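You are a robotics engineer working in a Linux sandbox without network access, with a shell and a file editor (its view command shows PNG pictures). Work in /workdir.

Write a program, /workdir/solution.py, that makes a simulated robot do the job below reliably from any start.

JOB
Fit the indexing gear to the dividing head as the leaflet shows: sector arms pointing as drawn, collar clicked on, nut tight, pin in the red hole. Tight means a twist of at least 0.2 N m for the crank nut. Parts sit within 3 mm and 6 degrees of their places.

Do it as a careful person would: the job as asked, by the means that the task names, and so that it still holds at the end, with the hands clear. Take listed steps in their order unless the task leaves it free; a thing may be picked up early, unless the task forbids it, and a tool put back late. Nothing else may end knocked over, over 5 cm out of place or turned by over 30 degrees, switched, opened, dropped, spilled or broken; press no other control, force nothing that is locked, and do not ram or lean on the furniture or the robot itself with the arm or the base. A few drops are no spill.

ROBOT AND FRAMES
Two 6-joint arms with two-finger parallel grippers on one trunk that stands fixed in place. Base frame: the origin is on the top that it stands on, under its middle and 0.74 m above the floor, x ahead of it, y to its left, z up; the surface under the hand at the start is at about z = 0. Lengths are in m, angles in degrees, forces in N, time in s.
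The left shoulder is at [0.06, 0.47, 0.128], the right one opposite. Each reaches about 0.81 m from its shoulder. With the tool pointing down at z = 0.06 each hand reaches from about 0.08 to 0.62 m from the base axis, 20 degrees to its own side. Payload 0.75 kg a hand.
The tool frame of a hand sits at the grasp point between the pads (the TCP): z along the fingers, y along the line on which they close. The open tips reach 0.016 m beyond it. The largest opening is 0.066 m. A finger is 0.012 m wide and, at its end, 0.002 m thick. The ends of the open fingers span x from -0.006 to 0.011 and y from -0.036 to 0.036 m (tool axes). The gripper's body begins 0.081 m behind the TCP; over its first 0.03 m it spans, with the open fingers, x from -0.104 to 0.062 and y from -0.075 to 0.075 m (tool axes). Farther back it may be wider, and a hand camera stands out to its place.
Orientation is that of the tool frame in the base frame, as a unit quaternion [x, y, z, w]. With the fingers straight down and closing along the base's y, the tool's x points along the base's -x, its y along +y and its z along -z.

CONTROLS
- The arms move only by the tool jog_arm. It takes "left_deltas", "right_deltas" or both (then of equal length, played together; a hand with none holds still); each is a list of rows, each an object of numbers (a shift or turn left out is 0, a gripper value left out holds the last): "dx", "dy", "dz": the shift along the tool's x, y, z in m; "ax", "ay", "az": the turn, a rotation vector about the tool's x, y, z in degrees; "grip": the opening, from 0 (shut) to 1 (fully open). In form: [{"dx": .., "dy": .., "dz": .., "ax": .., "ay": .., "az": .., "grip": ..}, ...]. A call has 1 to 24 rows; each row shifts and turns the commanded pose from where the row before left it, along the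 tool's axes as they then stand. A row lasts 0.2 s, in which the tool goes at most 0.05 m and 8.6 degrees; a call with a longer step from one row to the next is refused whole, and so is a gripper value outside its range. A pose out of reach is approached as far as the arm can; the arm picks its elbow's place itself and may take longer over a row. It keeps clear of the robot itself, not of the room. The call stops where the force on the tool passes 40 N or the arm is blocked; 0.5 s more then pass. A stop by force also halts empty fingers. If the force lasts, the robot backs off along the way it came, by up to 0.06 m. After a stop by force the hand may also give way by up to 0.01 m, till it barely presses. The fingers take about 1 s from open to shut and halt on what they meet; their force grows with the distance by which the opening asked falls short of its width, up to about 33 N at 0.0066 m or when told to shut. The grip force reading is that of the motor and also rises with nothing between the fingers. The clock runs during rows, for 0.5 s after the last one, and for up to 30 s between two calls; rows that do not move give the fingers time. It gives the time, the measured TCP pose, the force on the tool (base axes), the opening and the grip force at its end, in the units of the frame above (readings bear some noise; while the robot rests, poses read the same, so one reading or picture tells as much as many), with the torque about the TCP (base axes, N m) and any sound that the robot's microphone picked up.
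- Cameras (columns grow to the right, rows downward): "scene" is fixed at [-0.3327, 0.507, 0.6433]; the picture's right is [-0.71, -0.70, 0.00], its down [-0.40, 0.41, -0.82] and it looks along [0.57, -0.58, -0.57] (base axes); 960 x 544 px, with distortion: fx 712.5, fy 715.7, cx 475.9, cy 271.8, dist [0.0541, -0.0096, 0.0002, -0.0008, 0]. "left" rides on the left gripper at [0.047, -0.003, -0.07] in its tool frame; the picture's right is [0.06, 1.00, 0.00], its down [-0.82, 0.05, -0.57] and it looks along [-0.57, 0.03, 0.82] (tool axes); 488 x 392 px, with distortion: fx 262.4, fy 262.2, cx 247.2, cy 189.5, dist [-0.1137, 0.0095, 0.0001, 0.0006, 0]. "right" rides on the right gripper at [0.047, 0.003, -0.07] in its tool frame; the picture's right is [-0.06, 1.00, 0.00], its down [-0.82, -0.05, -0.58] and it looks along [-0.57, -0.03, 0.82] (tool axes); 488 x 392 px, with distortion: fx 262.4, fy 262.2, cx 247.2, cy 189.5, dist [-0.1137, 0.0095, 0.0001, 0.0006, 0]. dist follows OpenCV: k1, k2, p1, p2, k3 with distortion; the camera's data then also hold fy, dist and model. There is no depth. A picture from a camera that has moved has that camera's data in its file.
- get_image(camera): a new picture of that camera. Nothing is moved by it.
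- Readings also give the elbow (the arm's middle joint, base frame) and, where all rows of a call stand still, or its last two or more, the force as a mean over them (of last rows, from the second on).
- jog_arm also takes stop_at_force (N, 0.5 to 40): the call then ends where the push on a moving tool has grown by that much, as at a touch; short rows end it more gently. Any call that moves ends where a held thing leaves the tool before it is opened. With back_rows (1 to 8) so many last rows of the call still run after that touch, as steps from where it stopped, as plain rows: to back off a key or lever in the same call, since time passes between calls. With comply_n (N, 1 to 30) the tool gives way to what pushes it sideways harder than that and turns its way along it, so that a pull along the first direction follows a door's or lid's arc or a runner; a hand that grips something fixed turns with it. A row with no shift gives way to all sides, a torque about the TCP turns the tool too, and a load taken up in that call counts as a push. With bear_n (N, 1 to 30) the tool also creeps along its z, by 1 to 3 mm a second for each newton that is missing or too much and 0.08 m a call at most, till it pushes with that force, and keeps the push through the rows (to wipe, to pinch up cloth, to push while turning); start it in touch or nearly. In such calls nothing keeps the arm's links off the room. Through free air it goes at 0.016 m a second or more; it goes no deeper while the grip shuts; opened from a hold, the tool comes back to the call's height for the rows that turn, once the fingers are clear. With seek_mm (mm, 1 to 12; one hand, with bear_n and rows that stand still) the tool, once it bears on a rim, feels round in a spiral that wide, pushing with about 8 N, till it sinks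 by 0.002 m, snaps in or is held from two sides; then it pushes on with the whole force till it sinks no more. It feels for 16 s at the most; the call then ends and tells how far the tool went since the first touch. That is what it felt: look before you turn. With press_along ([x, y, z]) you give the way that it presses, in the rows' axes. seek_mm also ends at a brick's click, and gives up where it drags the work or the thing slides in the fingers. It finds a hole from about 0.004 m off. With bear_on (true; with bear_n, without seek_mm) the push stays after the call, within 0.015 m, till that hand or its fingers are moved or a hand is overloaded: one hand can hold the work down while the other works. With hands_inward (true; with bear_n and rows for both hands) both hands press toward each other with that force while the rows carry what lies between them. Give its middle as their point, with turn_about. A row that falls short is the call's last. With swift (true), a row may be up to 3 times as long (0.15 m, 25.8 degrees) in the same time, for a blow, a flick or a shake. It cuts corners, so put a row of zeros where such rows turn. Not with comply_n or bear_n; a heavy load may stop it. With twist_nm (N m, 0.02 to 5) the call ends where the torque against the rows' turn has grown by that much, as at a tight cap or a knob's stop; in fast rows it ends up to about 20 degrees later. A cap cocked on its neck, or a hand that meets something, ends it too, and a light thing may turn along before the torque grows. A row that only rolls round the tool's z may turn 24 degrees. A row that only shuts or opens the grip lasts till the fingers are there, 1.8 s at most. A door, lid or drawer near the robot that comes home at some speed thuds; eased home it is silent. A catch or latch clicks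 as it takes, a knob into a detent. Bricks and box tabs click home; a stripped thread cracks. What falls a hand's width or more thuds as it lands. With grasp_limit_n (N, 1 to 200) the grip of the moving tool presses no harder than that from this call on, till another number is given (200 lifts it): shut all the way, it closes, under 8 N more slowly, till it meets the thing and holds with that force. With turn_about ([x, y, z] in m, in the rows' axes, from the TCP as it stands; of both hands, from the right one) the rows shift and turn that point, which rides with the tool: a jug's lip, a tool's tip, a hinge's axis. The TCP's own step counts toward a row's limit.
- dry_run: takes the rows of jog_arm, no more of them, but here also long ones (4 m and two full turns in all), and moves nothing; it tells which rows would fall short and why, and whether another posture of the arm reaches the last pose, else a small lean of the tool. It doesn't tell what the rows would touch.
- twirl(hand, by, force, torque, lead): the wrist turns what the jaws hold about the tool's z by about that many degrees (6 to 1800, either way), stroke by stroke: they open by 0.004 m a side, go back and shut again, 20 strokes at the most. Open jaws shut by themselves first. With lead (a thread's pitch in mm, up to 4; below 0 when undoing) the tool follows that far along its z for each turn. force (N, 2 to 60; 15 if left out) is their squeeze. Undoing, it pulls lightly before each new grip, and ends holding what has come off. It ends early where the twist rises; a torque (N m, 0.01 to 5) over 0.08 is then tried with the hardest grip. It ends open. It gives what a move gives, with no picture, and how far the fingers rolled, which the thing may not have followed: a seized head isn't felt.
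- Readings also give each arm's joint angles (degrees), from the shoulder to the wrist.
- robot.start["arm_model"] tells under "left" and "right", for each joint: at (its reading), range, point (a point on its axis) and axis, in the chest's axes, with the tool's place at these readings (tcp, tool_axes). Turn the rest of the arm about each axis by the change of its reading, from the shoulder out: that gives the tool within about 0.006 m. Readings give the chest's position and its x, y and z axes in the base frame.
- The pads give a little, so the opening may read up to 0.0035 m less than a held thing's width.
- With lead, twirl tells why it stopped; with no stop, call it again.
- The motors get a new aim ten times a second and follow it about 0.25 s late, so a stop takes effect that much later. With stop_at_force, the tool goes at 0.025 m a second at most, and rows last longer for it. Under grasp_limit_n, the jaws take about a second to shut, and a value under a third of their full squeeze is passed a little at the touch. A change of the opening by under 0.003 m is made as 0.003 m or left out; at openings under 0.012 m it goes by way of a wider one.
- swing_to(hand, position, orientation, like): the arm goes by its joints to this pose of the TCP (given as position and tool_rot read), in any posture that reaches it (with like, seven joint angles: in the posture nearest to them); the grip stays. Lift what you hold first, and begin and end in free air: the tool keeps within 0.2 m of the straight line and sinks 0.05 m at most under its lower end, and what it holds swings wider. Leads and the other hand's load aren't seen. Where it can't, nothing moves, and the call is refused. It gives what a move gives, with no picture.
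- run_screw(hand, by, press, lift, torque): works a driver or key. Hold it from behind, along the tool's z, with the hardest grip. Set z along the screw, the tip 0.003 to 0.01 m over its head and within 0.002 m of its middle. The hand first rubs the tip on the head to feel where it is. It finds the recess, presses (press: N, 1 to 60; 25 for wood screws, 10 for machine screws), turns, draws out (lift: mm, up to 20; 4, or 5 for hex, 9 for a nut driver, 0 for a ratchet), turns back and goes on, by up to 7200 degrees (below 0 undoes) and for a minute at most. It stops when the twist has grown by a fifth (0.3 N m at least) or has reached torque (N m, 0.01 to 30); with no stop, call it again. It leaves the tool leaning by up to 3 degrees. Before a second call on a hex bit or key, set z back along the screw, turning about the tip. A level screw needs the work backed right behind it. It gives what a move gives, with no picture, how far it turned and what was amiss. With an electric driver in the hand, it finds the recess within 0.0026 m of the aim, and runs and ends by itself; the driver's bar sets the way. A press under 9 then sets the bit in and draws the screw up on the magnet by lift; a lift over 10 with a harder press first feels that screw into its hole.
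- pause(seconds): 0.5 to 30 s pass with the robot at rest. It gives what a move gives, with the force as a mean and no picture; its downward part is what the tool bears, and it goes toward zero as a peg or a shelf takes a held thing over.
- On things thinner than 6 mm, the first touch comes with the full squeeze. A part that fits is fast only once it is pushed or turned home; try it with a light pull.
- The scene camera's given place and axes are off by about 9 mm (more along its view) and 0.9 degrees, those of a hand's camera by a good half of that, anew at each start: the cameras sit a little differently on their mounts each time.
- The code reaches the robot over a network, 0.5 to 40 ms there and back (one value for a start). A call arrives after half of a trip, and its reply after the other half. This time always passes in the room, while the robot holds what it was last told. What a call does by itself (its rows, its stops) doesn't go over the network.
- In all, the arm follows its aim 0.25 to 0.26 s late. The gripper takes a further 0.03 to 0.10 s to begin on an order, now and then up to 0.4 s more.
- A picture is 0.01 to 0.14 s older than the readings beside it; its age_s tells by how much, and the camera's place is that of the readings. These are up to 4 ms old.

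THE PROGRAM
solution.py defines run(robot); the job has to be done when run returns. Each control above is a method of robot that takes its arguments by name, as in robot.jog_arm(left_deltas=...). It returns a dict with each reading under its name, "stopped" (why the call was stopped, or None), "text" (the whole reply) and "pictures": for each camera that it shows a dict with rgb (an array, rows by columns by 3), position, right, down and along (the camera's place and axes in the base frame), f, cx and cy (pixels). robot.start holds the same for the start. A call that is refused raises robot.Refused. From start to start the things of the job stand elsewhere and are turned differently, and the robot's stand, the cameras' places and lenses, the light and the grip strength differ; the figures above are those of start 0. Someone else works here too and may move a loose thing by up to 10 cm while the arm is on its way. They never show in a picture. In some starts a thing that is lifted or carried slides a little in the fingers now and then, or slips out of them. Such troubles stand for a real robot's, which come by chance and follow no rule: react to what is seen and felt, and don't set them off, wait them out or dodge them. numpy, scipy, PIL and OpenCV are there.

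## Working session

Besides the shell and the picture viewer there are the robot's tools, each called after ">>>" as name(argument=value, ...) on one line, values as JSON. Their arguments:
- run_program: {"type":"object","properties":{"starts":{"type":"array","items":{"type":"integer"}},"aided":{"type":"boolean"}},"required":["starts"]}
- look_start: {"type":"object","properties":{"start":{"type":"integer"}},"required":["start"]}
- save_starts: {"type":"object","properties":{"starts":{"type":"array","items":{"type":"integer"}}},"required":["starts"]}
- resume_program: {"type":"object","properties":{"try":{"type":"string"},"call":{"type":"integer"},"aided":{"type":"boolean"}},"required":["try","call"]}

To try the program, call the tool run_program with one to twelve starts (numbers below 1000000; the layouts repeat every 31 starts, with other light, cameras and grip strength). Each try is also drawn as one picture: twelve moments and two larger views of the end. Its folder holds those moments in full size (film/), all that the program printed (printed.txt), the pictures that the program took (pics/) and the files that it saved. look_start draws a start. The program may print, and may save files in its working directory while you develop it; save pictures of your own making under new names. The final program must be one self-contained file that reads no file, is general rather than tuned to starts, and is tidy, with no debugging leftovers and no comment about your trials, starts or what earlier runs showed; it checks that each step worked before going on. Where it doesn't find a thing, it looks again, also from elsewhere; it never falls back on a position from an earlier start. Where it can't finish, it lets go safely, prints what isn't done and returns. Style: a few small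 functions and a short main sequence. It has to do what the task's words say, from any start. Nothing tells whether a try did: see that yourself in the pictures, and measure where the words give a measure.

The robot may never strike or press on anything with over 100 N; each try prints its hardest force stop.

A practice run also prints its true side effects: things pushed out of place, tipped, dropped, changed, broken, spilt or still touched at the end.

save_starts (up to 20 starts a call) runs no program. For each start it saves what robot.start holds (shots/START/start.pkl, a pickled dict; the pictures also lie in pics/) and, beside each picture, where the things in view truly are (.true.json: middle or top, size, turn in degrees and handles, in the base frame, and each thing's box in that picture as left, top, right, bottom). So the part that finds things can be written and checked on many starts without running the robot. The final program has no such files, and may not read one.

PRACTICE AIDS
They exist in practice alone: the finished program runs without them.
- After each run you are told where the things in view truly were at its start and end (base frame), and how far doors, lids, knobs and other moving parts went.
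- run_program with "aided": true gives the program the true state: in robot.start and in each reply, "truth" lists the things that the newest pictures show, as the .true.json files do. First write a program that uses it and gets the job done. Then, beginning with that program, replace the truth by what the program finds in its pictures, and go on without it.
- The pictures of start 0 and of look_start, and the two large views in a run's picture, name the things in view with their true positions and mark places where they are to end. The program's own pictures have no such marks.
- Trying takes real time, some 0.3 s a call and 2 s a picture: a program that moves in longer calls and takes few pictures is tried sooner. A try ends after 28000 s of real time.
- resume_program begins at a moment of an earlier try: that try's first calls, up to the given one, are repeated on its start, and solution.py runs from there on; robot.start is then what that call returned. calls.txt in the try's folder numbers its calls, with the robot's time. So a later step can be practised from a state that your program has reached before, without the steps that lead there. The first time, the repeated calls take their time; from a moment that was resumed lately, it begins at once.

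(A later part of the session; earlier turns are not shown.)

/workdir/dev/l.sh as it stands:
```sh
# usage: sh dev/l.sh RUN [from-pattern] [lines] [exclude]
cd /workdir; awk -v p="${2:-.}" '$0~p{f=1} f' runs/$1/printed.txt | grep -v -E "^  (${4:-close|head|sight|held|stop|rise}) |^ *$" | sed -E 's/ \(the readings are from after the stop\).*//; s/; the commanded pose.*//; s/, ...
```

```bash
cd /workdir && cat src/75_fit.py; cat dev/drop2.py dev/m1.py; cat dev/k.sh dev/sum.sh
```

```text
# ---------------------------------------------------------------- looking at the spindle

STUD_TOP = 95
TWIST = 0.22


def find_head(bench, view, screen):
    """The head's pose in a view; only the plate's holes tell its height and lean better than the arm does."""
    spread = (2, 2, 1, 0.3, 0.3, 1) if PLATE in bench.fitted else (2, 2, 0.04, 0.02, 0.02, 0.2)
    T, share = fit([view], bench.stack, bench.head, spread, screens=[screen])
    if DEBUG: print("  head", gap(bench.head, T), round(share, 2))
    return T if share > 0.5 else bench.head


def sight(bench, arm):
    """Measures the held part and the dividing head in one picture."""
    view = arm.look()
    weigh_up(arm, view)
    bench.head = find_head(bench, view, (arm.part.shape, arm.tips @ arm.held))
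    if DEBUG: print("  sight", note("sight", view, [(bench.stack, bench.head), (arm.part.shape, arm.tips @ arm.held)], carry(bench.head, (0, 0, 75))))


def views_of_seat(bench, arm, part):
    """Two pictures of a part's seat from different sides, placed by what they show of the head."""
    height = max(STUD_TOP, SEATS[part][2, 3] + 20, *(prism.top for prism in bench.stack)) + 16
    arm.rise(max(height - arm.tips[2, 3], 0))
    arm.grip(OPEN)
    poses, views = [bench.head @ down(*SEATS[part][:2, 3] / 2, height, a) for a in TURNS], []
    for _ in range(2):
        bench.go(arm, bench.easiest(arm, poses, OPEN))
        poses = [T for T in poses if abs(gap(arm.tips, T)[5]) > 125]
        views.append(arm.look())
    if part is not PLATE:
        heads = [find_head(bench, view, (part.shape, bench.head @ SEATS[part])) for view in views]
        bench.head, views[1].T = heads[0], heads[0] @ inverse(heads[1]) @ views[1].T
    return views


def inspect(bench, arm, part):
    """The pose of a part on the spindle, from its seat; None if it is not on. Once seated, it can only turn."""
    def evidence(T, share):
        return (share - 0.4) * np.sqrt(sum(len(visible_contour(view, shape, T, screens)) for view in views))

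    views, seat, screens = views_of_seat(bench, arm, part), bench.head @ SEATS[part], [(bench.stack, bench.head)]
    # Only the top of the pin tells how deep it is in.
    shape, tipping = ([Prism(7.5, -12, 12, rim_only=True)], 0.5) if part is PIN else (part.shape, 4)
    loose = 0.01 if part in bench.askew else 1
    spread = (0.7, 0.7, 3 * loose, tipping * loose, tipping * loose, 0.01 if part.is_round else 4)
    guesses = [seat @ pose(z=z) for z in np.arange(0, (RIMS[part][0] + 3) * loose, 3.5)]
    if part is PLATE:
        guesses = [fit(views, part.shape[:1], T, spread, (10, 6, 4, 2))[0] for T in guesses]
    if part in MARKS:
        guesses = [turned for T in guesses for turned in turned_to_mark(views, MARKS[part], T, screens)]
    if part is CRANK:
        guesses = [T @ pose(rz=a) for T in guesses for a in np.arange(0, 360 * loose, 10)]
    found = [fit(views, shape, T, spread, screens=screens) for T in guesses if has_hue(views, part, T)]
    found = [(T, share) for T, share in found if share > (0.47 if part is BLACK else 0.55) and has_hue(views, part, T)]
    if DEBUG: T, share = max(found, key=lambda match: evidence(*match), default=(seat, 0)); print("  inspect", part.name, [note("inspect", view, [(part.shape, T), screens[0]]) for view in views], sh(inverse(seat) @ T), round(share, 2), alltrue(bench))
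    return inverse(seat) @ max(found, key=lambda match: evidence(*match))[0] if found else None


def is_level(off):
    return length(off[:2, 3]) < 3 and abs(off[2, 3]) < 2 and lean(off) < 5


# ---------------------------------------------------------------- putting parts on

def bring_over(bench, arm, turns=(0,), askew=0):
    """Carries the held part to just over its place, in the easiest of turns; gives the tips' pose that seats it."""
    def ease(seat):
        T = bench.head @ seat @ inverse(arm.held)
        return bench.ease(arm, nudged(T, z=45), arm.width + 8) + min(bench.room(arm, T, arm.width, HEAD), 15)

    height = RIMS[arm.part][0]
    weigh_up(arm, arm.look())
    seat = max((pose(rz=askew) @ SEATS[arm.part] @ pose(rz=a) for a in turns), key=ease)
    aside = pose(-12, 1.6 * arm.held[1, 3])
    bench.go(arm, nudged(bench.head @ seat @ inverse(arm.held) @ aside, z=height + 14))
    sight(bench, arm)
    goal = bench.head @ seat @ inverse(arm.held)
    arm.descend(goal, (height + 9, height + 5))
    arm.settle(nudged(goal, z=height + 3), 0.8, 5)
    return goal


def round_spindle(bench, T, turn):
    return bench.head @ pose(rz=turn) @ inverse(bench.head) @ T


def thread(arm, goal, rim, pecks=10):
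    """Feels the held part past a rim, with light touches that spread out round the aim."""
    for k in range(pecks):
        spot = nudged(goal, *carry(pose(rz=137.5 * k), (0.4 * np.sqrt(k), 0, rim)))
        arm.step(nudged(spot, z=3), 3)
        arm.settle(nudged(spot, z=2), 0.8, 3)
        arm.descend(spot, (-2, -6))
        if DEBUG: print("   peck", k, rim, gap(goal, arm.tips)[:3])
        if arm.tips[2, 3] < spot[2, 3] - 2:
            break


def put_on_plate(bench, arm):
    """Lets the plate go once the stud is through it, as the finger in the bore can go no deeper."""
    goal = bring_over(bench, arm)
    arm.descend(goal, STUD_TOP - goal[2, 3] - np.array([4, 9]))
    arm.let_go(3.5)


def put_on_sector(bench, arm):
    arm.descend(bring_over(bench, arm), (22, 14, 9, 4, 0.5))
    if DEBUG: peek(bench, arm)
    arm.let_go(20)


def put_on_collar(bench, arm):
    clear_of_knobs = np.arange(0, 360, 90) - heading(inverse(arm.held))
    arm.descend(bring_over(bench, arm, clear_of_knobs), (20, 14, 11, 6, 1))
    if DEBUG: peek(bench, arm)
    arm.let_go(20)


def put_on_crank(bench, arm):
    """Leaves the crank turned back a little within its play, as the nut will drag it forward."""
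    goal = bring_over(bench, arm)
    for rim in RIMS[CRANK]:
        thread(arm, goal, rim)
    arm.push(goal, round_spindle(bench, goal, 3))
    if DEBUG: peek(bench, arm)
    arm.let_go(20)


def put_on_nut(bench, arm):
    arm.descend(bring_over(bench, arm, TURNS), (10, 8, 6.5))
    if DEBUG: peek(bench, arm)
    arm.let_go(20)


def put_on_pin(bench, arm):
    """Feels the pin through the crank, which has some play on its flats, and then into the red hole."""
    goal = bring_over(bench, arm, TURNS, bench.askew[CRANK])
    thread(arm, goal, RIMS[PIN][1])
    arm.descend(goal, [10])
    thread(arm, round_spindle(bench, goal, bench.askew[PLATE] - bench.askew[CRANK]), RIMS[PIN][2], 2)
    if DEBUG: peek(bench, arm)
    arm.let_go(14)
    arm.rise(65)


# ---------------------------------------------------------------- working parts home

def come_down(bench, arm, poses, width, heights=(12, 7, 3, 0)):
    """Brings the fingers, opened to a width, down to the easiest of some poses on the head."""
    goal = bench.easiest(arm, [bench.head @ T for T in poses], width)
    if DEBUG: print("  come down", round(bench.room(arm, goal, width), 1), round(180 - lean(goal)))
    if bench.room(arm, nudged(goal, z=4), width) < 0:
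        raise Trouble("there is no room for the fingers")
    bench.go(arm, nudged(goal, z=max(STUD_TOP + 30 - goal[2, 3], 25)))
    arm.grip(width)
    arm.descend(goal, heights)
    return goal


def settle_plate(bench, arm, part, off):
    """With both fingertips on its face, presses the plate level, or turns its hole past the dowel."""
    face = (SEATS[part] @ off)[2, 3] + part.face
    if lean(off) > 8:
        across = np.degrees(np.arctan2(off[1, 2], off[0, 2])) + 90
        come_down(bench, arm, [down(0, 0, face - 3, across + a) for a in (0, 180)], OPEN, (20, 14, 9, 4, 0))
        return
    by = -np.clip(heading(off) + np.copysign(10, heading(off)), -60, 60)
    start = come_down(bench, arm, [down(0, 0, face - 4, a - by / 2) for a in (0, 180)], OPEN, (16, 9, 0))
    arm.push(start, nudged(start, rz=by))


def settle_sector(bench, arm, part, off):
    """Leads a sector arm by its pointer to where it is to point; one that is caught is taken by its ring."""
    if not is_level(off):
        return jiggle(bench, arm, part, off)
    pointer = SEATS[part] @ pose(rz=heading(off)) @ pose(42)
    start = come_down(bench, arm, [pointer @ down(turn=a) @ T for a in (0, 180) for T in LEANS], 14)
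    arm.grip(0)
    for turn in np.linspace(0, -heading(off), int(abs(heading(off)) / 10) + 2)[1:]:
        arm.step(round_spindle(bench, start, turn), 3)


def jiggle(bench, arm, part, off):
    """Takes hold of a part that is caught on a rim and feels it on down."""
    grasps = [down(0, 0, 2, a) for a in TURNS] if part is PIN else GRASPS[part]
    place = SEATS[part] @ pose(*off[:3, 3], rz=heading(off))
    start = come_down(bench, arm, [place @ grasp for grasp in grasps], WIDTHS[part] + 8)
    clasp(arm, part)
    thread(arm, bench.head @ SEATS[part] @ inverse(bench.head @ place) @ start, RIMS[part][-1])


def settle_collar(bench, arm, part, off):
    """Presses on the collar's face, harder each time, till it is heard to snap."""
    come_down(bench, arm, [down(0, 0, (SEATS[part] @ off)[2, 3] + part.face - 1, a) for a in TURNS], 25)
    for force in (12, 19, 24, 28, 30):
        arm.press(force)
        if arm.replies.rfind("snap") > arm.replies.rfind("heard: pop"):
            return True
    return False


def settle_crank(bench, arm, part, off):
    if off[2, 3] > 5 or abs(heading(off)) > 6:
        return jiggle(bench, arm, part, off)
    come_down(bench, arm, [down(0, 0, (SEATS[part] @ off)[2, 3] + part.face - 1, a) for a in (0, 180)], 16)
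    arm.press(6)


def run_down(arm):
    """Turns the wrist on with the nut in the fingers, but only till the twist rises."""
    for turn in range(-90, 135, 37):
        if arm.twist > 0.16 or not arm.roll(turn, 4, twist_nm=0.14):
            if DEBUG: print("   seat", turn, arm.twist)
            break


def settle_nut(bench, arm, part, off):
    """Runs the nut down stroke by stroke; it is tight once it has stood firm against five of them."""
    def centred(z):
        return bench.head @ down(0, 0, z, heading(inverse(bench.head) @ arm.tips) + 180) @ pose(TIP[0])

    arm.descend(centred(95), (24, 16, 8))
    firm_strokes = 0
    for height in np.maximum(86 + off[2, 3] - np.arange(26), 89.5):
        arm.grip(42)
        arm.settle(centred(height), 3, 2)
        arm.roll(-130)
        arm.settle(centred(height), 0.9, 4)
        arm.relax()
        clasp(arm, part, 4)
        arm.roll(arm.aim[5] + 15, 1)
        if DEBUG: print("   twist", arm.twist, round(arm.tips[2, 3], 1), (arm.look(), true_of(arm, NUT))[1])
        firm_strokes += arm.twist > TWIST
        if firm_strokes == 5:
            return True
        if not firm_strokes:
            run_down(arm)
    return False


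STEPS = {PLATE: (put_on_plate, settle_plate), GOLD: (put_on_sector, settle_sector),
         BLACK: (put_on_sector, settle_sector), COLLAR: (put_on_collar, settle_collar),
         CRANK: (put_on_crank, settle_crank), NUT: (put_on_nut, settle_nut), PIN: (put_on_pin, jiggle)}


def work_home(bench, part):
    """Looks at a part on the spindle and works at it till it is seated; false if it isn't on or won't go home."""
    arm, is_fast, off = bench.busy, part not in (COLLAR, NUT), pose()
    for tries_left in range(2 if part is COLLAR else 7, -1, -1):
        try:
            off = inspect(bench, arm, part)
            if off is None:
                return False
            if is_fast and is_level(off) and abs(heading(off)) < (5 if part is CRANK else 3):
                add_to_stack(bench, part, off)
                return True
            if tries_left and STEPS[part][1](bench, arm, part, off):
                is_fast = True
        except Trouble as trouble:
            print(trouble)
        arm.let_go(10)
    if part not in bench.askew:
        # It is to be taken off again. A collar that does not click lies upside down.
        bench.places[part] = bench.head @ SEATS[part] @ (overturned(part, off) if part is COLLAR else off)
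    return False


def add_to_stack(bench, part, off):
    place = SEATS[part] @ pose(rz=heading(off))
    if part is PLATE:
        bench.head = bench.head @ SEATS[part] @ off @ inverse(place)
    bench.fitted[part], bench.askew[part] = [prism.moved(place) for prism in part.shape], heading(off)


def topmost(bench, part):
    """The part itself, or another one that lies on it."""
    return next((other for other, T in bench.places.items()
                 if not is_at_rest(other, T) and length(gap(T, bench.places[part])[:2]) < 60), part)


def fit_part(bench, part):
    """Takes a part and puts it on; whenever something goes wrong, goes on from wherever the part then is."""
    troubles = Counter()
    for _ in range(16):
        try:
            put_away(bench, bench.busy)
            trace = bench.busy.traces.get(part)
            if part not in bench.places and trace is not None and length(gap(bench.head, trace)[:2]) < 60:
                if work_home(bench, part):
                    return
            if part not in bench.places:
                look_for(bench, part)
            if take(bench, topmost(bench, part)):
                STEPS[part][0](bench, bench.busy)
        except Trouble as trouble:
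            print(trouble)
            troubles[str(trouble)] += 1
            if troubles[str(trouble)] > 4:
                break
    raise Trouble(f"the {part.name} could not be put on")


def check_again(bench, parts):
    """Sets parts right again if other work has turned them."""
    for part in parts:
        shape = bench.fitted.pop(part)
        if not work_home(bench, part):
            print(f"Not done: the {part.name} does not seem to point as it should.")
            bench.fitted[part] = shape


_bo=bring_over;_done=set()
def bring_over(b,a,*x,**k):
    p=a.part
    if p not in _done:
        _done.add(p);r=np.random.default_rng(int(abs(a.tips[0,3]*1e4)))
        def go(arm,goal):
            del b.go
            way=list(along(a,*b.route(a,goal)));over=nudged(goal,*(b.head@SEATS[p]-goal@a.held)[:2,3])
            way+=list(along(a,goal,over))
            T=way[int(r.uniform(0.45,1)*len(way))]
            b.go(a,T);print('DROP',p.name,np.round((T@a.held)[:3,3]));a.let_go(8);a.grip(0)
            raise Trouble('dropped')
        b.go=go
    try: return _bo(b,a,*x,**k)
    finally: b.__dict__.pop('go',None)
def run(robot):
    if 'STATE' in globals(): b,more=restore(Spy(robot))
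    else: b=Bench(Spy(robot));b.get_bearings();mark(b,'surveyed');more={}
    end='OK'
    try:
        for k,p in enumerate(STEPS):
            if k>=more.get('done',0):
                fit_part(b,p)
                check_again(b,{BLACK:[GOLD,BLACK],COLLAR:[GOLD,BLACK],NUT:[GOLD,BLACK,CRANK],PIN:[GOLD,BLACK]}.get(p,[]))
                mark(b,str(k+1),done=k+1)
        for a in b.arms: b.park(a)
    except Exception as t:
        import traceback;print(traceback.format_exc());end=repr(t)
    print(' '*3000);print(end)
# compact trouble log: sh dev/k.sh RUN [from] [lines]
cd /workdir; W=300 sh dev/l.sh $1 "${2:-MARK s}" 2000 | grep -v -E "inspect|peek|peck 0|come down|^dropped|MARK|heard: snap|torque grew" | sed -E 's/(True|False) \[[^]]*\]/\1/; s/(lay down \[[^]]*\] [0-9]+ [0-9]+).*/\1/; s/,\[-?0[^]]*\]\)\]/)/; s/(index|spring) //g; s/crank nut/nut/' | cut -c1-${W:-130} | head -${3:-60}
cd /workdir; for r in runs/$1*; do echo "== ${r#runs/} firm: $(grep -E '^   twist' $r/printed.txt | awk '$2>0.15{p=1} p{printf "%s ",$2}')"; W=130 sh dev/k.sh ${r#runs/} "MARK s" 300 | grep -v -E "twist|seat|True|left the tool|found .* \(\[|^OK|peck [12] |lay down .* 7.5\] 90|take pin .* False" | head -${2:-14}; done
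```

```bash
cd /workdir && tail -30 runs/059_start140/printed.txt | cut -c1-220; ls runs/059_start140 | head -30
```

```text
  lay down [ 320. -240.    0.] 0 13 [ 48.7  19.  108.1 -12.4  61.1  -3.4]
  rise [-1.8 -0.3  0.7]
take index crank right True [ 41.7  11.2 119.1  -0.7  48.8 163.7] 0 20.5
  close 91 [-0.2 -0.   0.2  0.1  0.  -0.1] 0.93
  close 92 [0.1 0.1 0.1 0.1 0.  0. ] 0.92
  close 93 [-0.3 -0.2  0.1  0.2 -0.  -0. ] 0.9
  rise [-1.9 -1.2  0.3]
  held [ 0.   1.  -0.1  0.   0.3 -0.5] 0.79 24.8
DROP index crank [187.  15. 133.]
dropped
  head [ 0.1 -0.1  0.   0.  -0.1 -0. ] 0.88
  head [ 0.   0.3 -0.1  0.1  0.1 -0. ] 0.87
  inspect index crank [94, 95] [0.0, 0.0, 0.0, 0.0, 0.0, -0.0] 0 pla(190,10,59|-90,0) gol(180,0,67|-135,0) bla(181,20,71|135,0) col(190,10,74|148,0)
Traceback (most recent call last):
  File "solution.py", line 1548, in run
    fit_part(b,p)
    ~~~~~~~~^^^^^
  File "solution.py", line 1437, in fit_part
    look_for(bench, part)
    ~~~~~~~~^^^^^^^^^^^^^
  File "solution.py", line 1133, in look_for
    if DEBUG: keep_views(bench, part, views, last, place)
              ~~~~~~~~~~^^^^^^^^^^^^^^^^^^^^^^^^^^^^^^^^^
  File "solution.py", line 1520, in keep_views
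    pickle.dump(dict(part=part.name,last=last,place=place,true=true(b,part),head=b.head,views=[(v.picture,v.T,v.clear) for v in views]),open('look%03d.pkl'%ns[0],'wb'))
                                                                                                                                                            ~~^^^
IndexError: list index out of range

                                                                                                                                                                                                                            
IndexError('list index out of range')
calls.txt
film
film.png
look005.pkl
look007.pkl
look023.pkl
look025.pkl
look030.pkl
look032.pkl
look044.pkl
look046.pkl
look051.pkl
look053.pkl
look071.pkl
look073.pkl
n000.jpg
n000.pkl
n001.jpg
n001.pkl
n002.jpg
n002.pkl
n003.jpg
n003.pkl
n004.jpg
n004.pkl
n005.jpg
n005.pkl
n006.jpg
n006.pkl
n007.jpg
```

```bash
cd /workdir && grep -n -A8 "def keep_views" dev/*.py src/*.py | head -30; for s in 135 136 138 139 141; do echo "=== $s"; sh dev/k.sh 059_start$s "MARK s" 300 | tail -22; done
```

```text
dev/core.py:1517:def keep_views(b,part,views,last,place):
dev/core.py-1518-    k=len([n for n in NOTES if n=='found'])
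dev/core.py-1519-    ns=[note('found',v,[(part.shape,place)],half=70) for v in nearest_views(views,place[:3,3],2)] if place is not None else [note('found',views[0],[(part.shape,last)],half=240)]
dev/core.py-1520-    pickle.dump(dict(part=part.name,last=last,place=place,true=true(b,part),head=b.head,views=[(v.picture,v.T,v.clear) for v in views]),open('look%03d.pkl'%ns[0],'wb'))
dev/core.py-1521-    print('  found',part.name,ns,None if place is None else (np.round(place[:3,3]).tolist(),round(heading(place)),round(lean(place))),true(b,part))
dev/core.py-1522-def true_of(a,part):
dev/core.py-1523-    t=a.robot.truth
dev/core.py-1524-    if isinstance(t,dict):t=t.get('things',t)
dev/core.py-1525-    return [x['yaw'] for x in t or [] if x['name'] in (part.name,CRANK.name)]
--
dev/prelude.py:61:def keep_views(b,part,views,last,place):
dev/prelude.py-62-    k=len([n for n in NOTES if n=='found'])
dev/prelude.py-63-    ns=[note('found',v,[(part.shape,place)],half=70) for v in nearest_views(views,place[:3,3],2)] if place is not None else [note('found',views[0],[(part.shape,last)],half=240)]
dev/prelude.py-64-    pickle.dump(dict(part=part.name,last=last,place=place,true=true(b,part),head=b.head,views=[(v.picture,v.T,v.clear) for v in views]),open('look%03d.pkl'%ns[0],'wb'))
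dev/prelude.py-65-    print('  found',part.name,ns,None if place is None else (np.round(place[:3,3]).tolist(),round(heading(place)),round(lean(place))),true(b,part))
dev/prelude.py-66-def true_of(a,part):
dev/prelude.py-67-    t=a.robot.truth
dev/prelude.py-68-    if isinstance(t,dict):t=t.get('things',t)
dev/prelude.py-69-    return [x['yaw'] for x in t or [] if x['name'] in (part.name,CRANK.name)]
=== 135
take plate left True 0 34.1
DROP plate [256. 87. 139.]
 found plate [3] None [([0.248,0.083,0.028],-58,33)
the plate was not found
 found plate [4] None [([0.248,0.083,0.028],-58,33)
the plate was not found
 found plate [5] None [([0.248,0.083,0.028],-58,33)
the plate was not found
 found plate [6] None [([0.248,0.083,0.028],-58,33)
the plate was not found
 found plate [7] None [([0.248,0.083,0.028],-58,33)
the plate was not found
Traceback (most recent call last):
 File "solution.py",line 1548,in run
 fit_part(b,p)
 ~~~~~~~~^^^^^
 File "solution.py",line 1445,in fit_part
 raise Trouble(f"the {part.name} could not be put on")
<run_path>.Trouble: the plate could not be put on
Trouble('the plate could not be put on')
=== 136
 lay down [ 80. -120. 0.] 0 0
take crank right False 0 20.4
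 lay down [ 80. -120. 0.] 0 0
take crank right False 0 21.4
 lay down [ 80. -120. 0.] 0 0
take crank right False 0 21.1
 lay down [ 80. -120. 0.] 0 0
take crank right False 0 20.5
 lay down [ 80. -120. 0.] 0 0
take crank right False 0 21.2
 lay down [ 80. -120. 0.] 0 0
take crank right False 0 22.9
 lay down [ 80. -120. 0.] 0 0
take crank right False 0 23.0
Traceback (most recent call last):
 File "solution.py",line 1548,in run
 fit_part(b,p)
 ~~~~~~~~^^^^^
 File "solution.py",line 1445,in fit_part
 raise Trouble(f"the {part.name} could not be put on")
<run_path>.Trouble: the crank could not be put on
Trouble('the crank could not be put on')
=== 138
 found gold [34,35] ([247,-40,6],-119,171) [([0.245,-0.054,0.004],-119,171)
no hand has room to take the gold
 found gold [36,37] ([247,-40,6],-119,171) [([0.245,-0.054,0.004],-119,171)
 found gold [38,39] ([247,-40,6],-119,171) [([0.245,-0.054,0.004],-119,171)
no hand has room to take the gold
 found gold [40,41] ([247,-40,6],-119,171) [([0.245,-0.054,0.004],-119,171)
 found gold [42,43] ([247,-40,6],-119,171) [([0.245,-0.054,0.004],-119,171)
no hand has room to take the gold
 found gold [44,45] ([247,-40,6],-119,171) [([0.245,-0.054,0.004],-119,171)
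 found gold [46,47] ([247,-40,6],-119,171) [([0.245,-0.054,0.004],-119,171)
no hand has room to take the gold
 found gold [48,49] ([247,-40,6],-119,171) [([0.245,-0.054,0.004],-119,171)
 found gold [50,51] ([247,-40,7],-119,171) [([0.245,-0.054,0.004],-119,171)
no hand has room to take the gold
Traceback (most recent call last):
 File "solution.py",line 1548,in run
 fit_part(b,p)
 ~~~~~~~~^^^^^
 File "solution.py",line 1445,in fit_part
 raise Trouble(f"the {part.name} could not be put on")
<run_path>.Trouble: the gold could not be put on
Trouble('the gold could not be put on')
=== 139
 found collar [50,51] ([81,172,-0],-1,0) [([0.081,0.172,0.004],60,0)
 found collar [52,53] ([81,172,-0],-2,0) [([0.081,0.172,0.004],60,0)
take collar left True 0 28.6
DROP collar [188. -2. 132.]
 found collar [59,60] ([196,-76,0],-2,0) [([0.194,-0.002,0.135],62,1)
 found collar [61,62] ([196,-76,0],-3,0) [([0.194,-0.002,0.135],62,1)
take collar right False 20 11.4
 lay down [ 320. -240. 0.] 0 20
take collar right True 0 16.2
no hand has room to take the collar
no hand has room to take the collar
no hand has room to take the collar
no hand has room to take the collar
no hand has room to take the collar
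Traceback (most recent call last):
 File "solution.py",line 1548,in run
 fit_part(b,p)
 ~~~~~~~~^^^^^
 File "solution.py",line 1445,in fit_part
 raise Trouble(f"the {part.name} could not be put on")
<run_path>.Trouble: the collar could not be put on
Trouble('the collar could not be put on')
=== 141
 found black [63,64] ([252,55,0],130,0) [([0.244,0.065,0.006],129,0)
no hand has room to take the black
 found black [65,66] ([251,55,4],130,179) [([0.244,0.065,0.006],129,0)
 found black [67,68] ([252,55,0],130,0) [([0.244,0.065,0.006],129,0)
no hand has room to take the black
 found black [69,70] ([251,55,4],130,179) [([0.244,0.065,0.006],129,0)
 found black [71,72] ([252,54,0],130,0) [([0.244,0.065,0.006],129,0)
no hand has room to take the black
 found black [73,74] ([252,54,0],130,0) [([0.244,0.065,0.006],129,0)
 found black [75,76] ([252,54,0],130,0) [([0.244,0.065,0.006],129,0)
no hand has room to take the black
 found black [77,78] ([251,55,-0],130,0) [([0.244,0.065,0.006],129,0)
 found black [79,80] ([252,55,0],130,0) [([0.244,0.065,0.006],129,0)
no hand has room to take the black
Traceback (most recent call last):
 File "solution.py",line 1548,in run
 fit_part(b,p)
 ~~~~~~~~^^^^^
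 File "solution.py",line 1445,in fit_part
 raise Trouble(f"the {part.name} could not be put on")
<run_path>.Trouble: the black could not be put on
Trouble('the black could not be put on')
```

```bash
cd /workdir && for s in 136 139; do echo "=== $s"; sh dev/k.sh 059_start$s "MARK s" 300 | head -48; done; grep -n "DROP index crank" -A28 runs/059_start136/printed.txt | cut -c1-200
```

```text
=== 136
take plate left True 0 24.1
DROP plate [192. 8. 109.]
take gold right True 0 51.0
DROP gold [260. -98. 137.]
 [135 jog_arm] heard: thud
 found gold [12,13] ([258,-102,0],-117,0) [([0.252,-0.112,0.006],-117,0)
 found gold [14,15] ([258,-102,0],-117,0) [([0.252,-0.112,0.006],-117,0)
take gold right True 0 14.9
take black right True 0 11.8
DROP black [180. 7. 110.]
 found black [28,29] ([140,115,-0],65,0) [([0.143,0.128,0.006],66,0)
 found black [30,31] ([140,115,1],65,0) [([0.143,0.128,0.006],66,0)
take black left False 0 14.9
 lay down [ 80. 120. 0.] 0 0
take black left True 0 22.6
take collar left True 0 15.6
DROP collar [192. 9. 109.]
take crank right True 0 27.2
DROP crank [191. 21. 109.]
 found crank [62,63] ([216,-85,0],-144,0) [([0.201,-0.094,0.004],-143,180)
 found crank [64,65] ([215,-85,0],-144,0) [([0.201,-0.094,0.004],-143,180)
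take crank right False 13 10.7
 lay down [ 140. -120. 0.] 0 13
take crank right False 0 21.1
 lay down [ 110. -120. 0.] 0 0
take crank right False 0 28.9
 lay down [ 80. -120. 0.] 0 0
take crank left True 0 34.1
 [563 jog_arm]  40 N
the left arm was stopped on its way
take crank right False 0 20.9
 lay down [ 80. -120. 0.] 0 0
take crank right False 0 23.1
 lay down [ 80. -120. 0.] 0 0
take crank right False 0 21.8
 lay down [ 80. -120. 0.] 0 0
take crank right False 0 21.2
 lay down [ 80. -120. 0.] 0 0
take crank right False 0 20.4
 lay down [ 80. -120. 0.] 0 0
take crank right False 0 21.4
 lay down [ 80. -120. 0.] 0 0
take crank right False 0 21.1
 lay down [ 80. -120. 0.] 0 0
take crank right False 0 20.5
 lay down [ 80. -120. 0.] 0 0
take crank right False 0 21.2
 lay down [ 80. -120. 0.] 0 0
=== 139
take plate left True 0 32.2
DROP plate [234. -3. 109.]
 found plate [5,6] ([289,-39,-1],-104,0) [([0.292,-0.037,0.003],-103,0)
 found plate [7,8] ([289,-39,-1],-104,0) [([0.292,-0.037,0.003],-103,0)
take plate right True 0 17.5
 slid 12 [ 2. -0.9 0.5 -0.9 -2. 0.6] 0.22 0.59
take gold right True 0 23.8
DROP gold [188. 7. 134.]
take black right True 0 11.0
DROP black [182. -7. 134.]
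 found black [30,31] ([135,-119,0],-147,0) [([0.127,-0.128,0.006],-146,0)
 found black [32,33] ([135,-119,0],-147,0) [([0.127,-0.128,0.006],-146,0)
take black right True 0 13.3
take collar left True 0 27.5
the collar is not where it was
 found collar [50,51] ([81,172,-0],-1,0) [([0.081,0.172,0.004],60,0)
 found collar [52,53] ([81,172,-0],-2,0) [([0.081,0.172,0.004],60,0)
take collar left True 0 28.6
DROP collar [188. -2. 132.]
 found collar [59,60] ([196,-76,0],-2,0) [([0.194,-0.002,0.135],62,1)
 found collar [61,62] ([196,-76,0],-3,0) [([0.194,-0.002,0.135],62,1)
take collar right False 20 11.4
 lay down [ 320. -240. 0.] 0 20
take collar right True 0 16.2
no hand has room to take the collar
no hand has room to take the collar
no hand has room to take the collar
no hand has room to take the collar
no hand has room to take the collar
Traceback (most recent call last):
 File "solution.py",line 1548,in run
 fit_part(b,p)
 ~~~~~~~~^^^^^
 File "solution.py",line 1445,in fit_part
 raise Trouble(f"the {part.name} could not be put on")
<run_path>.Trouble: the collar could not be put on
Trouble('the collar could not be put on')
121:DROP index crank [191.  21. 109.]
122-dropped
123-  rise [-0.3  0.6  4.4]
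124-  head [-0.3 -0.8  1.   0.  -0.3 -0.1] 0.86
125-  head [ 0.  -1.5  1.4  0.2 -0.1 -0.2] 0.87
126-  inspect index crank [60, 61] [-0.0, 0.0, 0.0, -0.0, 0.0, 0.0] 0 pla(190,10,59|-89,0) gol(180,0,67|-135,0) bla(181,20,71|135,0) col(190,10,74|178,0)
127-  found index crank [62, 63] ([216.0, -85.0, 0.0], -144, 0) [([0.201, -0.094, 0.004], -143.0, 180, [0.0, 0.008])]
128-  found index crank [64, 65] ([215.0, -85.0, 0.0], -144, 0) [([0.201, -0.094, 0.004], -143.0, 180, [0.0, 0.008])]
129-take index crank right False [  68.2   11.9  118.7    5.8   34.9 -145.6] 13 10.7
130-  close 66 [ 0.2 -1.2  0.1  0.1  0.1  0.2] 0.84
131-  close 67 [-0.  -0.1  0.1  0.1  0.  -0. ] 0.89
132-  close 68 [-0.  -0.   0.   0.1 -0.   0. ] 0.93
133-  rise [-0.6  1.5  1.5]
134-  lay down [ 140. -120.    0.] 0 13 [ 83.4  20.8 104.6  -8.8  63.    4.7]
135-  rise [-2.1  0.5  1.3]
136-take index crank right False [ 77.5  13.6 115.4   2.   49.8  -4.9] 0 21.1
137-  close 69 [-0.3 -0.1  0.1  0.2  0.   0.1] 0.95
138-  close 70 [ 0.1  0.1  0.1  0.1 -0.   0. ] 0.91
139-  close 71 [-0.2  0.   0.1 -0.   0.  -0. ] 0.91
140-  rise [-0.2 -1.3  0.6]
141-  lay down [ 110. -120.    0.] 0 0 [ 82.1  12.8 116.5   2.   49.6  -3.6]
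142-  rise [ 0.5 -1.3  2.1]
143-take index crank right False [ 82.3  12.9 116.4   2.   49.4  -1.3] 0 28.9
144-  close 72 [-0.1 -0.1  0.1  0.2 -0.  -0. ] 0.95
145-  close 73 [-0.3  0.   0.1  0.2 -0.  -0. ] 0.89
146-  close 74 [ 0.1 -0.2 -0.  -0.3  0.   0. ] 0.9
147-  rise [-0.1  1.6  2.1]
148-  lay down [  80. -120.    0.] 0 0 [ 86.5  12.4 117.1   2.1  49.3   0.8]
149-  rise [-0.4 -0.9  2.2]
```

```bash
cd /workdir && cat src/55_room.py src/60_bench.py
```

```text
# ---------------------------------------------------------------- keeping clear

JOINT_RANGE = np.array([(-150, -60, 25, -160, 16, -168), (150, 62, 170, 160, 121, 168)])
ROBOT_BODY = [([Prism(53, 0, 70), Prism(34, 70, 114)], pose()), ([Prism(23, 0, 500)], pose(z=100, ry=-20)),
              *(([Prism(114, 0, 84), Prism(80, 84, 170)], pose(60, y)) for y in (-470, 470))]
ELBOW_ROOM = 595
FINGER_BALLS = np.array([(0, 1.5, -4, 4), (-1, 3.5, -13, 7), (-2, 6, -27, 12), (-4, 11, -48, 19), (-4, 13, -78, 23)])
HAND_BALLS = np.array([*product((-27, -11, 5, 21), np.linspace(-69, 69, 9), (-103, -119), [7]),
                       (45, 0, -94, 17), (-52, 0, -140, 22), (-90, 0, -131, 31), (-3, 0, -155, 36)])


def balls(arm, q, width):
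    """Balls (x, y, z, radius) that cover the fingers, what they hold, the hand and the forearm."""
    hand = np.vstack([HAND_BALLS, *((FINGER_BALLS + (0, width / 2, 0, 0)) * (1, side, 1, 1) for side in (-1, 1))])
    for prism in (prism for prism in arm.part.shape if not prism.hole) if arm.part else ():
        rim = carry(arm.held, [(x, y, prism.foot + 2) for x, y in prism.points[::8]])
        hand = np.vstack([hand, np.c_[rim, np.full(len(rim), 2)]])
    hand[:, :3] = carry(arm.linkage.tips(q), hand[:, :3])
    forearm = np.linspace(carry(arm.linkage.forward(q), (0, 0, -HAND)), arm.linkage.elbow(q), 6)
    return np.vstack([hand, np.c_[forearm, [48, 42, 38, 32, 32, 22]]])


def clearance(arm, q, width, obstacles):
    """The least distance of the arm from the obstacles, the bench and the walls; far below zero out of range."""
    if (q < JOINT_RANGE[0]).any() or (q > JOINT_RANGE[1]).any():
        return -1000
    centres, radii = np.split(balls(arm, q, width), [3], axis=1)
    distance = (ELBOW_ROOM - np.abs(centres[:, 1])) / 2.5 + radii[:, 0]
    distance[:len(HAND_BALLS)] = np.minimum(distance, centres[:, 2])[:len(HAND_BALLS)]
    # The controller keeps off the robot's body by the joint readings, errors and all.
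    misread = arm.linkage.tips(q) @ inverse(arm.linkage.forward(q) @ pose(*TIP))
    for shape, T in obstacles + [(shape, misread @ T) for shape, T in ROBOT_BODY]:
        local = carry(inverse(T), centres)
        distance = np.min([distance] + [prism.outside(local) for prism in shape if not prism.hole], 0)
    return (distance - radii[:, 0]).min()


# ---------------------------------------------------------------- the bench and what lies on it

SURVEY = [(290, 330, 160, 40, 10), (110, 200, 100, 60, -12), (60, 150, 150, 10, 10), (220, 130, 180, 30, 5),
          (110, 30, 150, 0, 10), (250, 20, 160, -10, -5), (210, 150, 150, -90, 10), (160, 230, 70, -60, 10),
          (270, 320, 170, -100, 10), (220, 70, 160, -170, 10), (90, 200, 135, -200, 5), (300, 300, 150, -180, -5)]
PARKING, OPEN_GROUND = np.array([300, 420, 170]), np.array([250, 160])
HOVER = 38


def around(T, radius):
    x, y = np.int32(T[:2, 3])
    return x - radius, x + radius, y - radius, y + radius


def along(arm, *route):
    """The poses that the fingertips pass on a route."""
    q = [arm.linkage.readings(T) for T in route]
    return (arm.linkage.tips(arm.linkage.backward(T)) for a, b in zip(q, q[1:]) for T in arm.linkage.line(a, b, 15))


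class Bench:
    """The two arms, and what they know of the things between them."""

    def __init__(self, robot):
        self.arms = [Arm(robot, "left"), Arm(robot, "right")]
        self.fixtures, self.places, self.spots, self.failed = list(ROBOT_BODY), {}, [], []
        self.fitted, self.askew, self.busy = {HEAD: HEAD.shape}, {}, self.arms[0]
        self.head = self.leaflet = None

    @property
    def stack(self):
        """The shape of the head with all that is fitted to it."""
        return sum(self.fitted.values(), [])

    def survey(self):
        """Pictures of the whole bench from both hands."""
        views = []
        for arm in self.arms:
            self.park(self.other(arm))
            arm.rise(max(150 - arm.tips[2, 3], 0))
            arm.grip(OPEN)
            for x, y, z, turn, tilt in SURVEY:
                arm.step(down(x, y * arm.sign, z, turn * arm.sign, tilt))
                views.append(arm.look())
        return views

    def get_bearings(self):
        views = self.survey()
        if DEBUG: keep_survey(views)
        for linkage in (arm.linkage for arm in self.arms):
            linkage.mount = find_mount(linkage.mount, [view.picture for view in views if view.linkage is linkage])
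        views = [HandView(view.picture, view.linkage, view.q, OPEN) for view in views]
        calibrate(views)
        head = search(views, HEAD)
        if head is None:
            raise Trouble("the dividing head was not found")
        self.head, self.leaflet = turned_to_nose(views, head), find_leaflet(views)
        views = without_drawings(views, self.leaflet)
        self.fixtures += [(HEAD_BULK, self.head), (LEAFLET, self.leaflet)]
        self.fixtures += [(BLOCK.shape, T)] if (T := search(views, BLOCK)) is not None else []
        self.spots = bare_spots(views)
        self.places = {part: T for part in PARTS if (T := search(views, part)) is not None}

    def things(self, besides=None):
        loose = [(part.shape, T) for part, T in self.places.items() if part is not besides]
        return loose if self.head is None or besides is HEAD else loose + [(self.stack, self.head)]

    def room(self, arm, T, width, besides=None):
        return clearance(arm, arm.linkage.readings(T), width, self.fixtures + self.things(besides))

    def other(self, arm):
        return self.arms[arm is self.arms[0]]

    def park(self, arm):
        goal = down(*PARKING * (1, arm.sign, 1))
        if length(gap(arm.tips, goal)) > 30:
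            self.go(arm, goal)

    def route(self, arm, goal):
        """A clear way up, across and down, if need be by open ground; None if there is none."""
        def vias(T, z):
            above = nudged(T, z=max(z - T[2, 3], 0))
            aside = nudged(above, *OPEN_GROUND * (1, arm.sign) - T[:2, 3])
            return [above], [aside], [above, aside]

        def has_room(T, margin):
            near_ends = min(room - 3 + length(gap(end, T)[:2]) * max(margin, 12) / 100 for end, room in ends)
            return self.room(arm, T, arm.width) > min(margin, near_ends)

        ends = [(T, self.room(arm, T, arm.width)) for T in (arm.tips, goal)]
        routes = [[arm.tips, *out, *back[::-1], goal]
                  for z in (50, 80, 109, 135, 170) for out, back in product(vias(arm.tips, z), vias(goal, z))]
        return next((route for margin in (24, 13, 3) for route in routes
                     if all(has_room(T, margin) for T in along(arm, *route))), None)

    def go(self, arm, goal):
        """Moves along a clear way; the less room there is, the slower."""
        route = self.route(arm, goal)
        if route is None:
            raise Trouble(f"the {arm.side} arm has no clear way")
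        for T in route[1:]:
            if length(gap(arm.tips, T)) > 3:
                room = min(self.room(arm, between, arm.width) for between in along(arm, arm.tips, T))
                arm.step(T, np.clip(room, 12, 20 if arm.part else 40))

    def reach(self, arm, goal):
        self.park(self.other(arm))
        self.busy = arm
        self.go(arm, goal)

    def ease(self, arm, T, width, besides=None):
        """How well an arm gets at a pose: the room that it has, less for strain and if it has failed there."""
        q, reach = arm.linkage.readings(T), length((T[:3, 3] - arm.linkage.shoulder)[:2])
        strain = abs(reach - 350) / 100 + abs(q[5]) / 150 + (180 - lean(T)) / 4
        strain += max(12 - np.abs(q - JOINT_RANGE).min(), 0) / 4
        strain += 1000 * any(arm is own and length(gap(T, tried)) < 25 for own, tried in self.failed)
        return np.minimum(self.room(arm, T, width, besides), (3, 6, 12)).sum() - strain

    def easiest(self, arm, poses, width):
        return max(poses, key=lambda T: self.ease(arm, T, width))
```

```bash
cd /workdir && grep -n -B12 -A6 "563 jog_arm" runs/059_start136/printed.txt | cut -c1-600; sed -n 556,568p runs/059_start136/calls.txt | cut -c1-300; ls runs/059_start136/film
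```

```text
139-  close 71 [-0.2  0.   0.1 -0.   0.  -0. ] 0.91
140-  rise [-0.2 -1.3  0.6]
141-  lay down [ 110. -120.    0.] 0 0 [ 82.1  12.8 116.5   2.   49.6  -3.6]
142-  rise [ 0.5 -1.3  2.1]
143-take index crank right False [ 82.3  12.9 116.4   2.   49.4  -1.3] 0 28.9
144-  close 72 [-0.1 -0.1  0.1  0.2 -0.  -0. ] 0.95
145-  close 73 [-0.3  0.   0.1  0.2 -0.  -0. ] 0.89
146-  close 74 [ 0.1 -0.2 -0.  -0.3  0.   0. ] 0.9
147-  rise [-0.1  1.6  2.1]
148-  lay down [  80. -120.    0.] 0 0 [ 86.5  12.4 117.1   2.1  49.3   0.8]
149-  rise [-0.4 -0.9  2.2]
150-take index crank left True [-87.9  60.8  30.    1.8  91.    1.1] 0 34.1
151:   [563 jog_arm] stopped in row 21 (left hand): the force on the tool passed its limit at 40 N (the readings are from after the stop); the commanded pose is now the measured one
152-  stop [-81.  31.  72.   2.  80. -11.] [-87.  66.   8.   1. 107.   3.]
153-the left arm was stopped on its way
154-take index crank right False [ 86.7  12.6 116.9   2.   49.2   1.9] 0 20.9
155-  close 75 [-0.1 -0.7  0.1  0.1 -0.   0.1] 0.95
156-  close 76 [0.1 0.3 0.2 0.3 0.  0.1] 0.89
157-  close 77 [-0.1 -0.1  0.1  0.   0.  -0. ] 0.93
556 990.5 s jog_arm
557 992.4 s jog_arm
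558 993.7 s jog_arm
559 993.7 s get_image
560 997.9 s jog_arm
561 1000.6 s jog_arm
562 1006.0 s jog_arm
563 1010.6 s jog_arm
564 1011.9 s jog_arm
565 1017.3 s jog_arm
566 1021.4 s jog_arm
567 1022.5 s jog_arm
568 1026.0 s jog_arm
00_0s.png
01_37s.png
02_103s.png
03_166s.png
04_235s.png
05_330s.png
06_459s.png
07_636s.png
08_831s.png
09_1032s.png
10_1206s.png
11_1400s.png
```

```bash
cd /workdir && cat src/50_arm.py; cat dev/st.py; cat dev/prelude.py | head -60
```

```text
# ---------------------------------------------------------------- moving an arm

def camera_pose(picture):
    T = pose(*1000 * np.array(picture["position"]))
    T[:3, :3] = Rotation.from_matrix(np.c_[picture["right"], picture["down"], picture["along"]]).as_matrix()
    return T


def row(A, B):
    """The jog row from tool pose A to B."""
    step = gap(pose(), inverse(A) @ B) / (1000, 1000, 1000, 1, 1, 1)
    return dict(zip(("dx", "dy", "dz", "ax", "ay", "az"), step.tolist()))


class Arm:
    """One arm. Friction gives each joint some play about a sag, so its aim has to lead where it is to go."""

    def __init__(self, robot, side):
        self.robot, self.side, self.sign = robot, side, 1 if side == "left" else -1
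        self.given_mount = inverse(self.tool(robot.start)) @ camera_pose(robot.start["pictures"][side])
        self.linkage = Linkage(SHOULDER * (1, self.sign, 1), pose(*-TIP) @ self.given_mount)
        self.replies = ""
        self.take_in(robot.start)
        self.aim, self.sag = self.q, np.zeros(6)
        self.part, self.held, self.traces, self.is_shut = None, None, {}, False

    def tool(self, reply):
        turn = Rotation.from_quat(reply[self.side + "_tool_rot"]).as_rotvec(degrees=True)
        return pose(*1000 * np.array(reply[self.side + "_position"]), *turn)

    def take_in(self, reply):
        self.q = self.linkage.backward(self.tool(reply))
        self.width = 1000 * reply[self.side + "_gripper_width"]
        self.twist = reply[self.side + "_ft_torque"][2]
        self.replies += reply["text"]

    @property
    def tips(self):
        return self.linkage.tips(self.q)

    def jog(self, rows, **options):
        for first in range(0, len(rows), 24):
            reply = self.robot.jog_arm(**{self.side + "_deltas": rows[first:first + 24]}, **options)
            self.take_in(reply)
            if self.part:
                self.traces[self.part] = self.tips @ self.held
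            if reply["stopped"] or "out of reach" in reply["text"]:
                if DEBUG: print('  stop', np.round(self.q), np.round(self.aim))
                self.aim, self.sag = self.q, np.zeros(6)
                if self.part and "left the tool" in reply["text"]:
                    name, self.part = self.part.name, None
                    raise Trouble(f"the {name} slipped out of the fingers")
                return False
        return True

    def aim_at(self, *aims, pace=40, swing=8, **options):
        """Leads the aim along straight lines; tells whether it got there without a stop."""
        way = [self.linkage.forward(self.aim)]
        for aim in aims:
            way += list(self.linkage.line(self.aim, aim, pace, swing)[1:])
            self.aim = aim
        return self.jog([row(A, B) for A, B in zip(way, way[1:])] + [{"dz": 0}], **options)

    def step(self, T, pace=40):
        """One move toward a pose of the fingertips; the play is taken up first, so that they set off straight."""
        before, goal = self.q, self.linkage.readings(T)
        way, play = np.clip((goal - before) / (0.08, 0.25, 0.35, 0.3, 0.3, 0.3), -1, 1), self.linkage.play(goal)
        lead = np.abs(way) * self.sag + way * play + (1 - np.abs(way)) * (self.aim - before)
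        if not self.aim_at(before + lead, goal + lead, pace=pace):
            raise Trouble(f"the {self.side} arm was stopped on its way")
        lag, moved = self.aim - self.q, self.q - before
        self.sag += np.clip(np.abs(moved) - 0.2, 0, 0.7) * (lag - np.sign(moved) * play - self.sag)
        self.sag += 0.7 * (np.clip(self.sag, lag - play, lag + play) - self.sag)

    def settle(self, T, within=0.5, tries=8):
        for _ in range(tries):
            if length(gap(self.tips, T) * (1, 1, 0.5, 0.3, 0.3, 0.3)) < within:
                break
            self.step(T, 15)
            if DEBUG > 1: print("    settle", np.round(gap(self.tips, T), 2))

    def descend(self, T, heights=(8, 4, 0)):
        """Comes down in stages, so that the joints' play stays taken up on one side."""
        for height in heights:
            self.step(nudged(T, z=height), 3)
            if DEBUG > 1: print("    descend", height, gap(self.tips, T))

    def push(self, A, B, **options):
        """Moves the aim on as from pose A to B, wherever the fingers are held up."""
        return self.aim_at(self.aim + self.linkage.readings(B) - self.linkage.readings(A), pace=3, swing=3, **options)

    def relax(self):
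        """Puts the aim in the middle of the joints' play, so that the hand neither creeps nor pulls."""
        self.aim_at(self.q + self.sag)

    def press(self, force, rows=10, **options):
        """Bears straight down with a force."""
        self.jog([{"dz": 0}] * rows, bear_n=force, press_along=(-self.tips[2, :3]).tolist(), **options)
        self.aim = self.q

    def roll(self, to, swing=8, **options):
        """Turns the wrist alone; tells whether it got there without a stop."""
        return self.aim_at(np.r_[self.aim[:5], to], swing=swing, **options)

    def rise(self, height, backward=False):
        start = self.tips
        for z in [z for z in (3, 10) if z < height] + [height]:
            self.step(start @ pose(z=-z) if backward else nudged(start, z=z), 10 if z > 10 else 4)
            if DEBUG and z == 3: print("  rise", gap(start, self.tips)[:3])

    def grip(self, width):
        self.is_shut = width == 0
        self.jog([{"grip": min(float(width) / OPEN, 1)}, {"dz": 0}])

    def let_go(self, by):
        self.part = None
        if self.is_shut:
            self.grip(self.width + by)

    def look(self):
        picture = self.robot.get_image(camera=self.side)["pictures"][self.side]
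        self.q = self.linkage.backward(camera_pose(picture) @ inverse(self.given_mount))
        return HandView(picture, self.linkage, self.q, self.width)


from mock import *
def state(run,label):
    st=pickle.load(open(f'/workdir/runs/{run}/state_{label}.pkl','rb'));b=Bench(Fake())
    for a,s in zip(b.arms,st['arms']): a.given_mount,a.linkage.mount,a.linkage.errors,a.aim,a.sag,n,a.held=s;a.q=a.aim
    b.head=st['head'];b.places={p:st['places'][p.name] for p in PARTS if p.name in st['places']};b.fitted={k:[Prism(*p) for p in st['fitted'][k.name]] for k in (HEAD,*PARTS) if k.name in st['fitted']};b.fixtures=[([Prism(*p) for p in s],T) for s,T in st['fixtures']]
    b.askew={p:st['askew'][p.name] for p in PARTS if p.name in st.get('askew',{})};b.spots=st['spots']
    b.leaflet=b.fixtures[5][1];return b
np.set_printoptions(linewidth=200,suppress=True,precision=1)
def extra(reply):
    return ' | '.join(l for l in reply['text'].split('\n') if not l.startswith(('left_','right_','chest','time_s','left joints','right joints','stops so far')))
import pickle
def keep_survey(views): pickle.dump([('left' if v.linkage.shoulder[1]>0 else 'right',v.picture,v.q,v.linkage.mount) for v in views],open('survey.pkl','wb'))
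NOTES=[]
def note(label,v,items,c=None,half=110):
    sc=240/half;u=v.pixels(items[0][1][:3,3] if c is None else np.array(c,float));x0,y0=int(u[0]-half),int(u[1]-half)
    im=cv2.warpAffine(v.rgb,np.array([[sc,0,-x0*sc],[0,sc,-y0*sc]],float),(480,480),flags=cv2.INTER_CUBIC)
    im=(255*np.clip(im/max(np.percentile(im,99.7),1),0,1)**0.7).astype(np.uint8)
    for k,(shape,T) in enumerate(items):
        for p in v.pixels(carry(T,visible_contour(v,shape,T,items[:k]+items[k+1:])[:,:3])): cv2.circle(im,tuple(np.int32(np.round((p-(x0,y0))*sc)).tolist()),1,((0,255,255),(255,0,255),(0,255,0))[k],-1)
    im=np.ascontiguousarray(im[::-1,::-1,::-1]);cv2.putText(im,f'{len(NOTES)} {label}',(3,16),0,0.55,(0,255,255),1)
    cv2.imwrite('n%03d.jpg'%len(NOTES),im);NOTES.append(label)
    pickle.dump(dict(label=label,picture=v.picture,T=v.T,clear=v.clear,items=[([(p.circles,p.foot,p.top,p.hole,p.rim_only) for p in s],T) for s,T in items]),open('n%03d.pkl'%(len(NOTES)-1),'wb'))
    return len(NOTES)-1
class Spy:
    def __init__(s,r): s.r=r;s.start=r.start;s.Refused=r.Refused;s.n=0;s.truth=None
    def __getattr__(s,k):
        def f(**kw):
            o=getattr(s.r,k)(**kw);s.n+=1
            if o.get('truth'): s.truth=o['truth']
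            if k!='get_image' and extra(o): print('   [%d %s]'%(s.n,k),extra(o)[:400])
            return o
        return f
def sh(T): return np.round(gap(pose(),T),1).tolist()
def true(b,part):
    t=b.arms[0].robot.truth
    if isinstance(t,dict):t=t.get('things',t)
    return [(x['centre'],x['yaw'],x['tilt'],x['foot_top_z']) for x in t or [] if x['name']==part.name]
def mark(b,label,**more):
    st=dict(arms=[(a.given_mount,a.linkage.mount,a.linkage.errors,a.aim,a.sag,a.part and a.part.name,a.held) for a in b.arms],head=b.head,places={p.name:T for p,T in b.places.items()},
      fitted={k.name:[(p.circles,p.foot,p.top,p.hole,p.rim_only) for p in s] for k,s in b.fitted.items()},fixtures=[([(p.circles,p.foot,p.top,p.hole,p.rim_only) for p in s],T) for s,T in b.fixtures],n=b.arms[0].robot.n,more=more,busy=b.arms.index(b.busy),spots=b.spots,askew={p.name:a for p,a in b.askew.items()})
    pickle.dump(st,open(f'state_{label}.pkl','wb'));print('MARK',label,st['n'])
def restore(robot):
    st=pickle.loads(STATE);robot.n=st['n']
    robot.start=dict(robot.pause(seconds=0.5));robot.start['pictures']={h:dict(position=[0,0,0],right=[1,0,0],down=[0,1,0],along=[0,0,1]) for h in('left','right')}
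    b=Bench(robot)
    for a,s in zip(b.arms,st['arms']): a.given_mount,a.linkage.mount,a.linkage.errors,a.aim,a.sag,n,a.held=s;a.part={p.name:p for p in PARTS}.get(n)
    b.head=st['head'];b.places={p:st['places'][p.name] for p in PARTS if p.name in st['places']};b.fitted={k:[Prism(*p) for p in st['fitted'][k.name]] for k in (HEAD,*PARTS) if k.name in st['fitted']} if 'fitted' in st else {HEAD:[Prism(*p) for p in st['stack']]};b.fixtures=[([Prism(*p) for p in s],T) for s,T in st['fixtures']]
    b.askew={p:st['askew'][p.name] for p in PARTS if p.name in st.get('askew',{})}
    b.leaflet=b.fixtures[5][1]
    for a in b.arms: a.is_shut=a.part is not None
    b.busy=b.arms[st.get('busy',0)]
    b.spots=st.get('spots',np.array([(x,y) for x in(170,230) for y in(-150,130)]))
    return b,st['more']
def arm_low(a,h): return a.part is not None
def peek(b,a,label='peek'):
    v=a.look();print('  peek',note(label,v,[(a.part.shape,a.tips@a.held),(b.stack,b.head)]),sh(inverse(b.head@SEATS[a.part])@a.tips@a.held),true(b,a.part))
def alltrue(b):
    t=b.arms[0].robot.truth
    if isinstance(t,dict):t=t.get('things',t)
    return ' '.join('%s(%d,%d,%d|%d,%d)'%(x['name'].split()[0 if 'sector' in x['name'] else 1][:3],*[round(1000*c) for c in x['centre']],x['yaw'],x['tilt']) for x in t or [] if x['name'] in [p.name for p in PARTS] and x['centre'][2]>0.05)
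def probe_twist(a):
    out=[]
    for t in (0.24,0.28,0.32,0.38):
        a.grip(36);a.roll(a.aim[5]-45);a.grip(0);f=a.robot.pause(seconds=0.5)[a.side+'_finger_force']
        out.append(not a.roll(a.aim[5]+44,2,twist_nm=t))
        if not out[-1]: break
    print('   probe',f,out)
```

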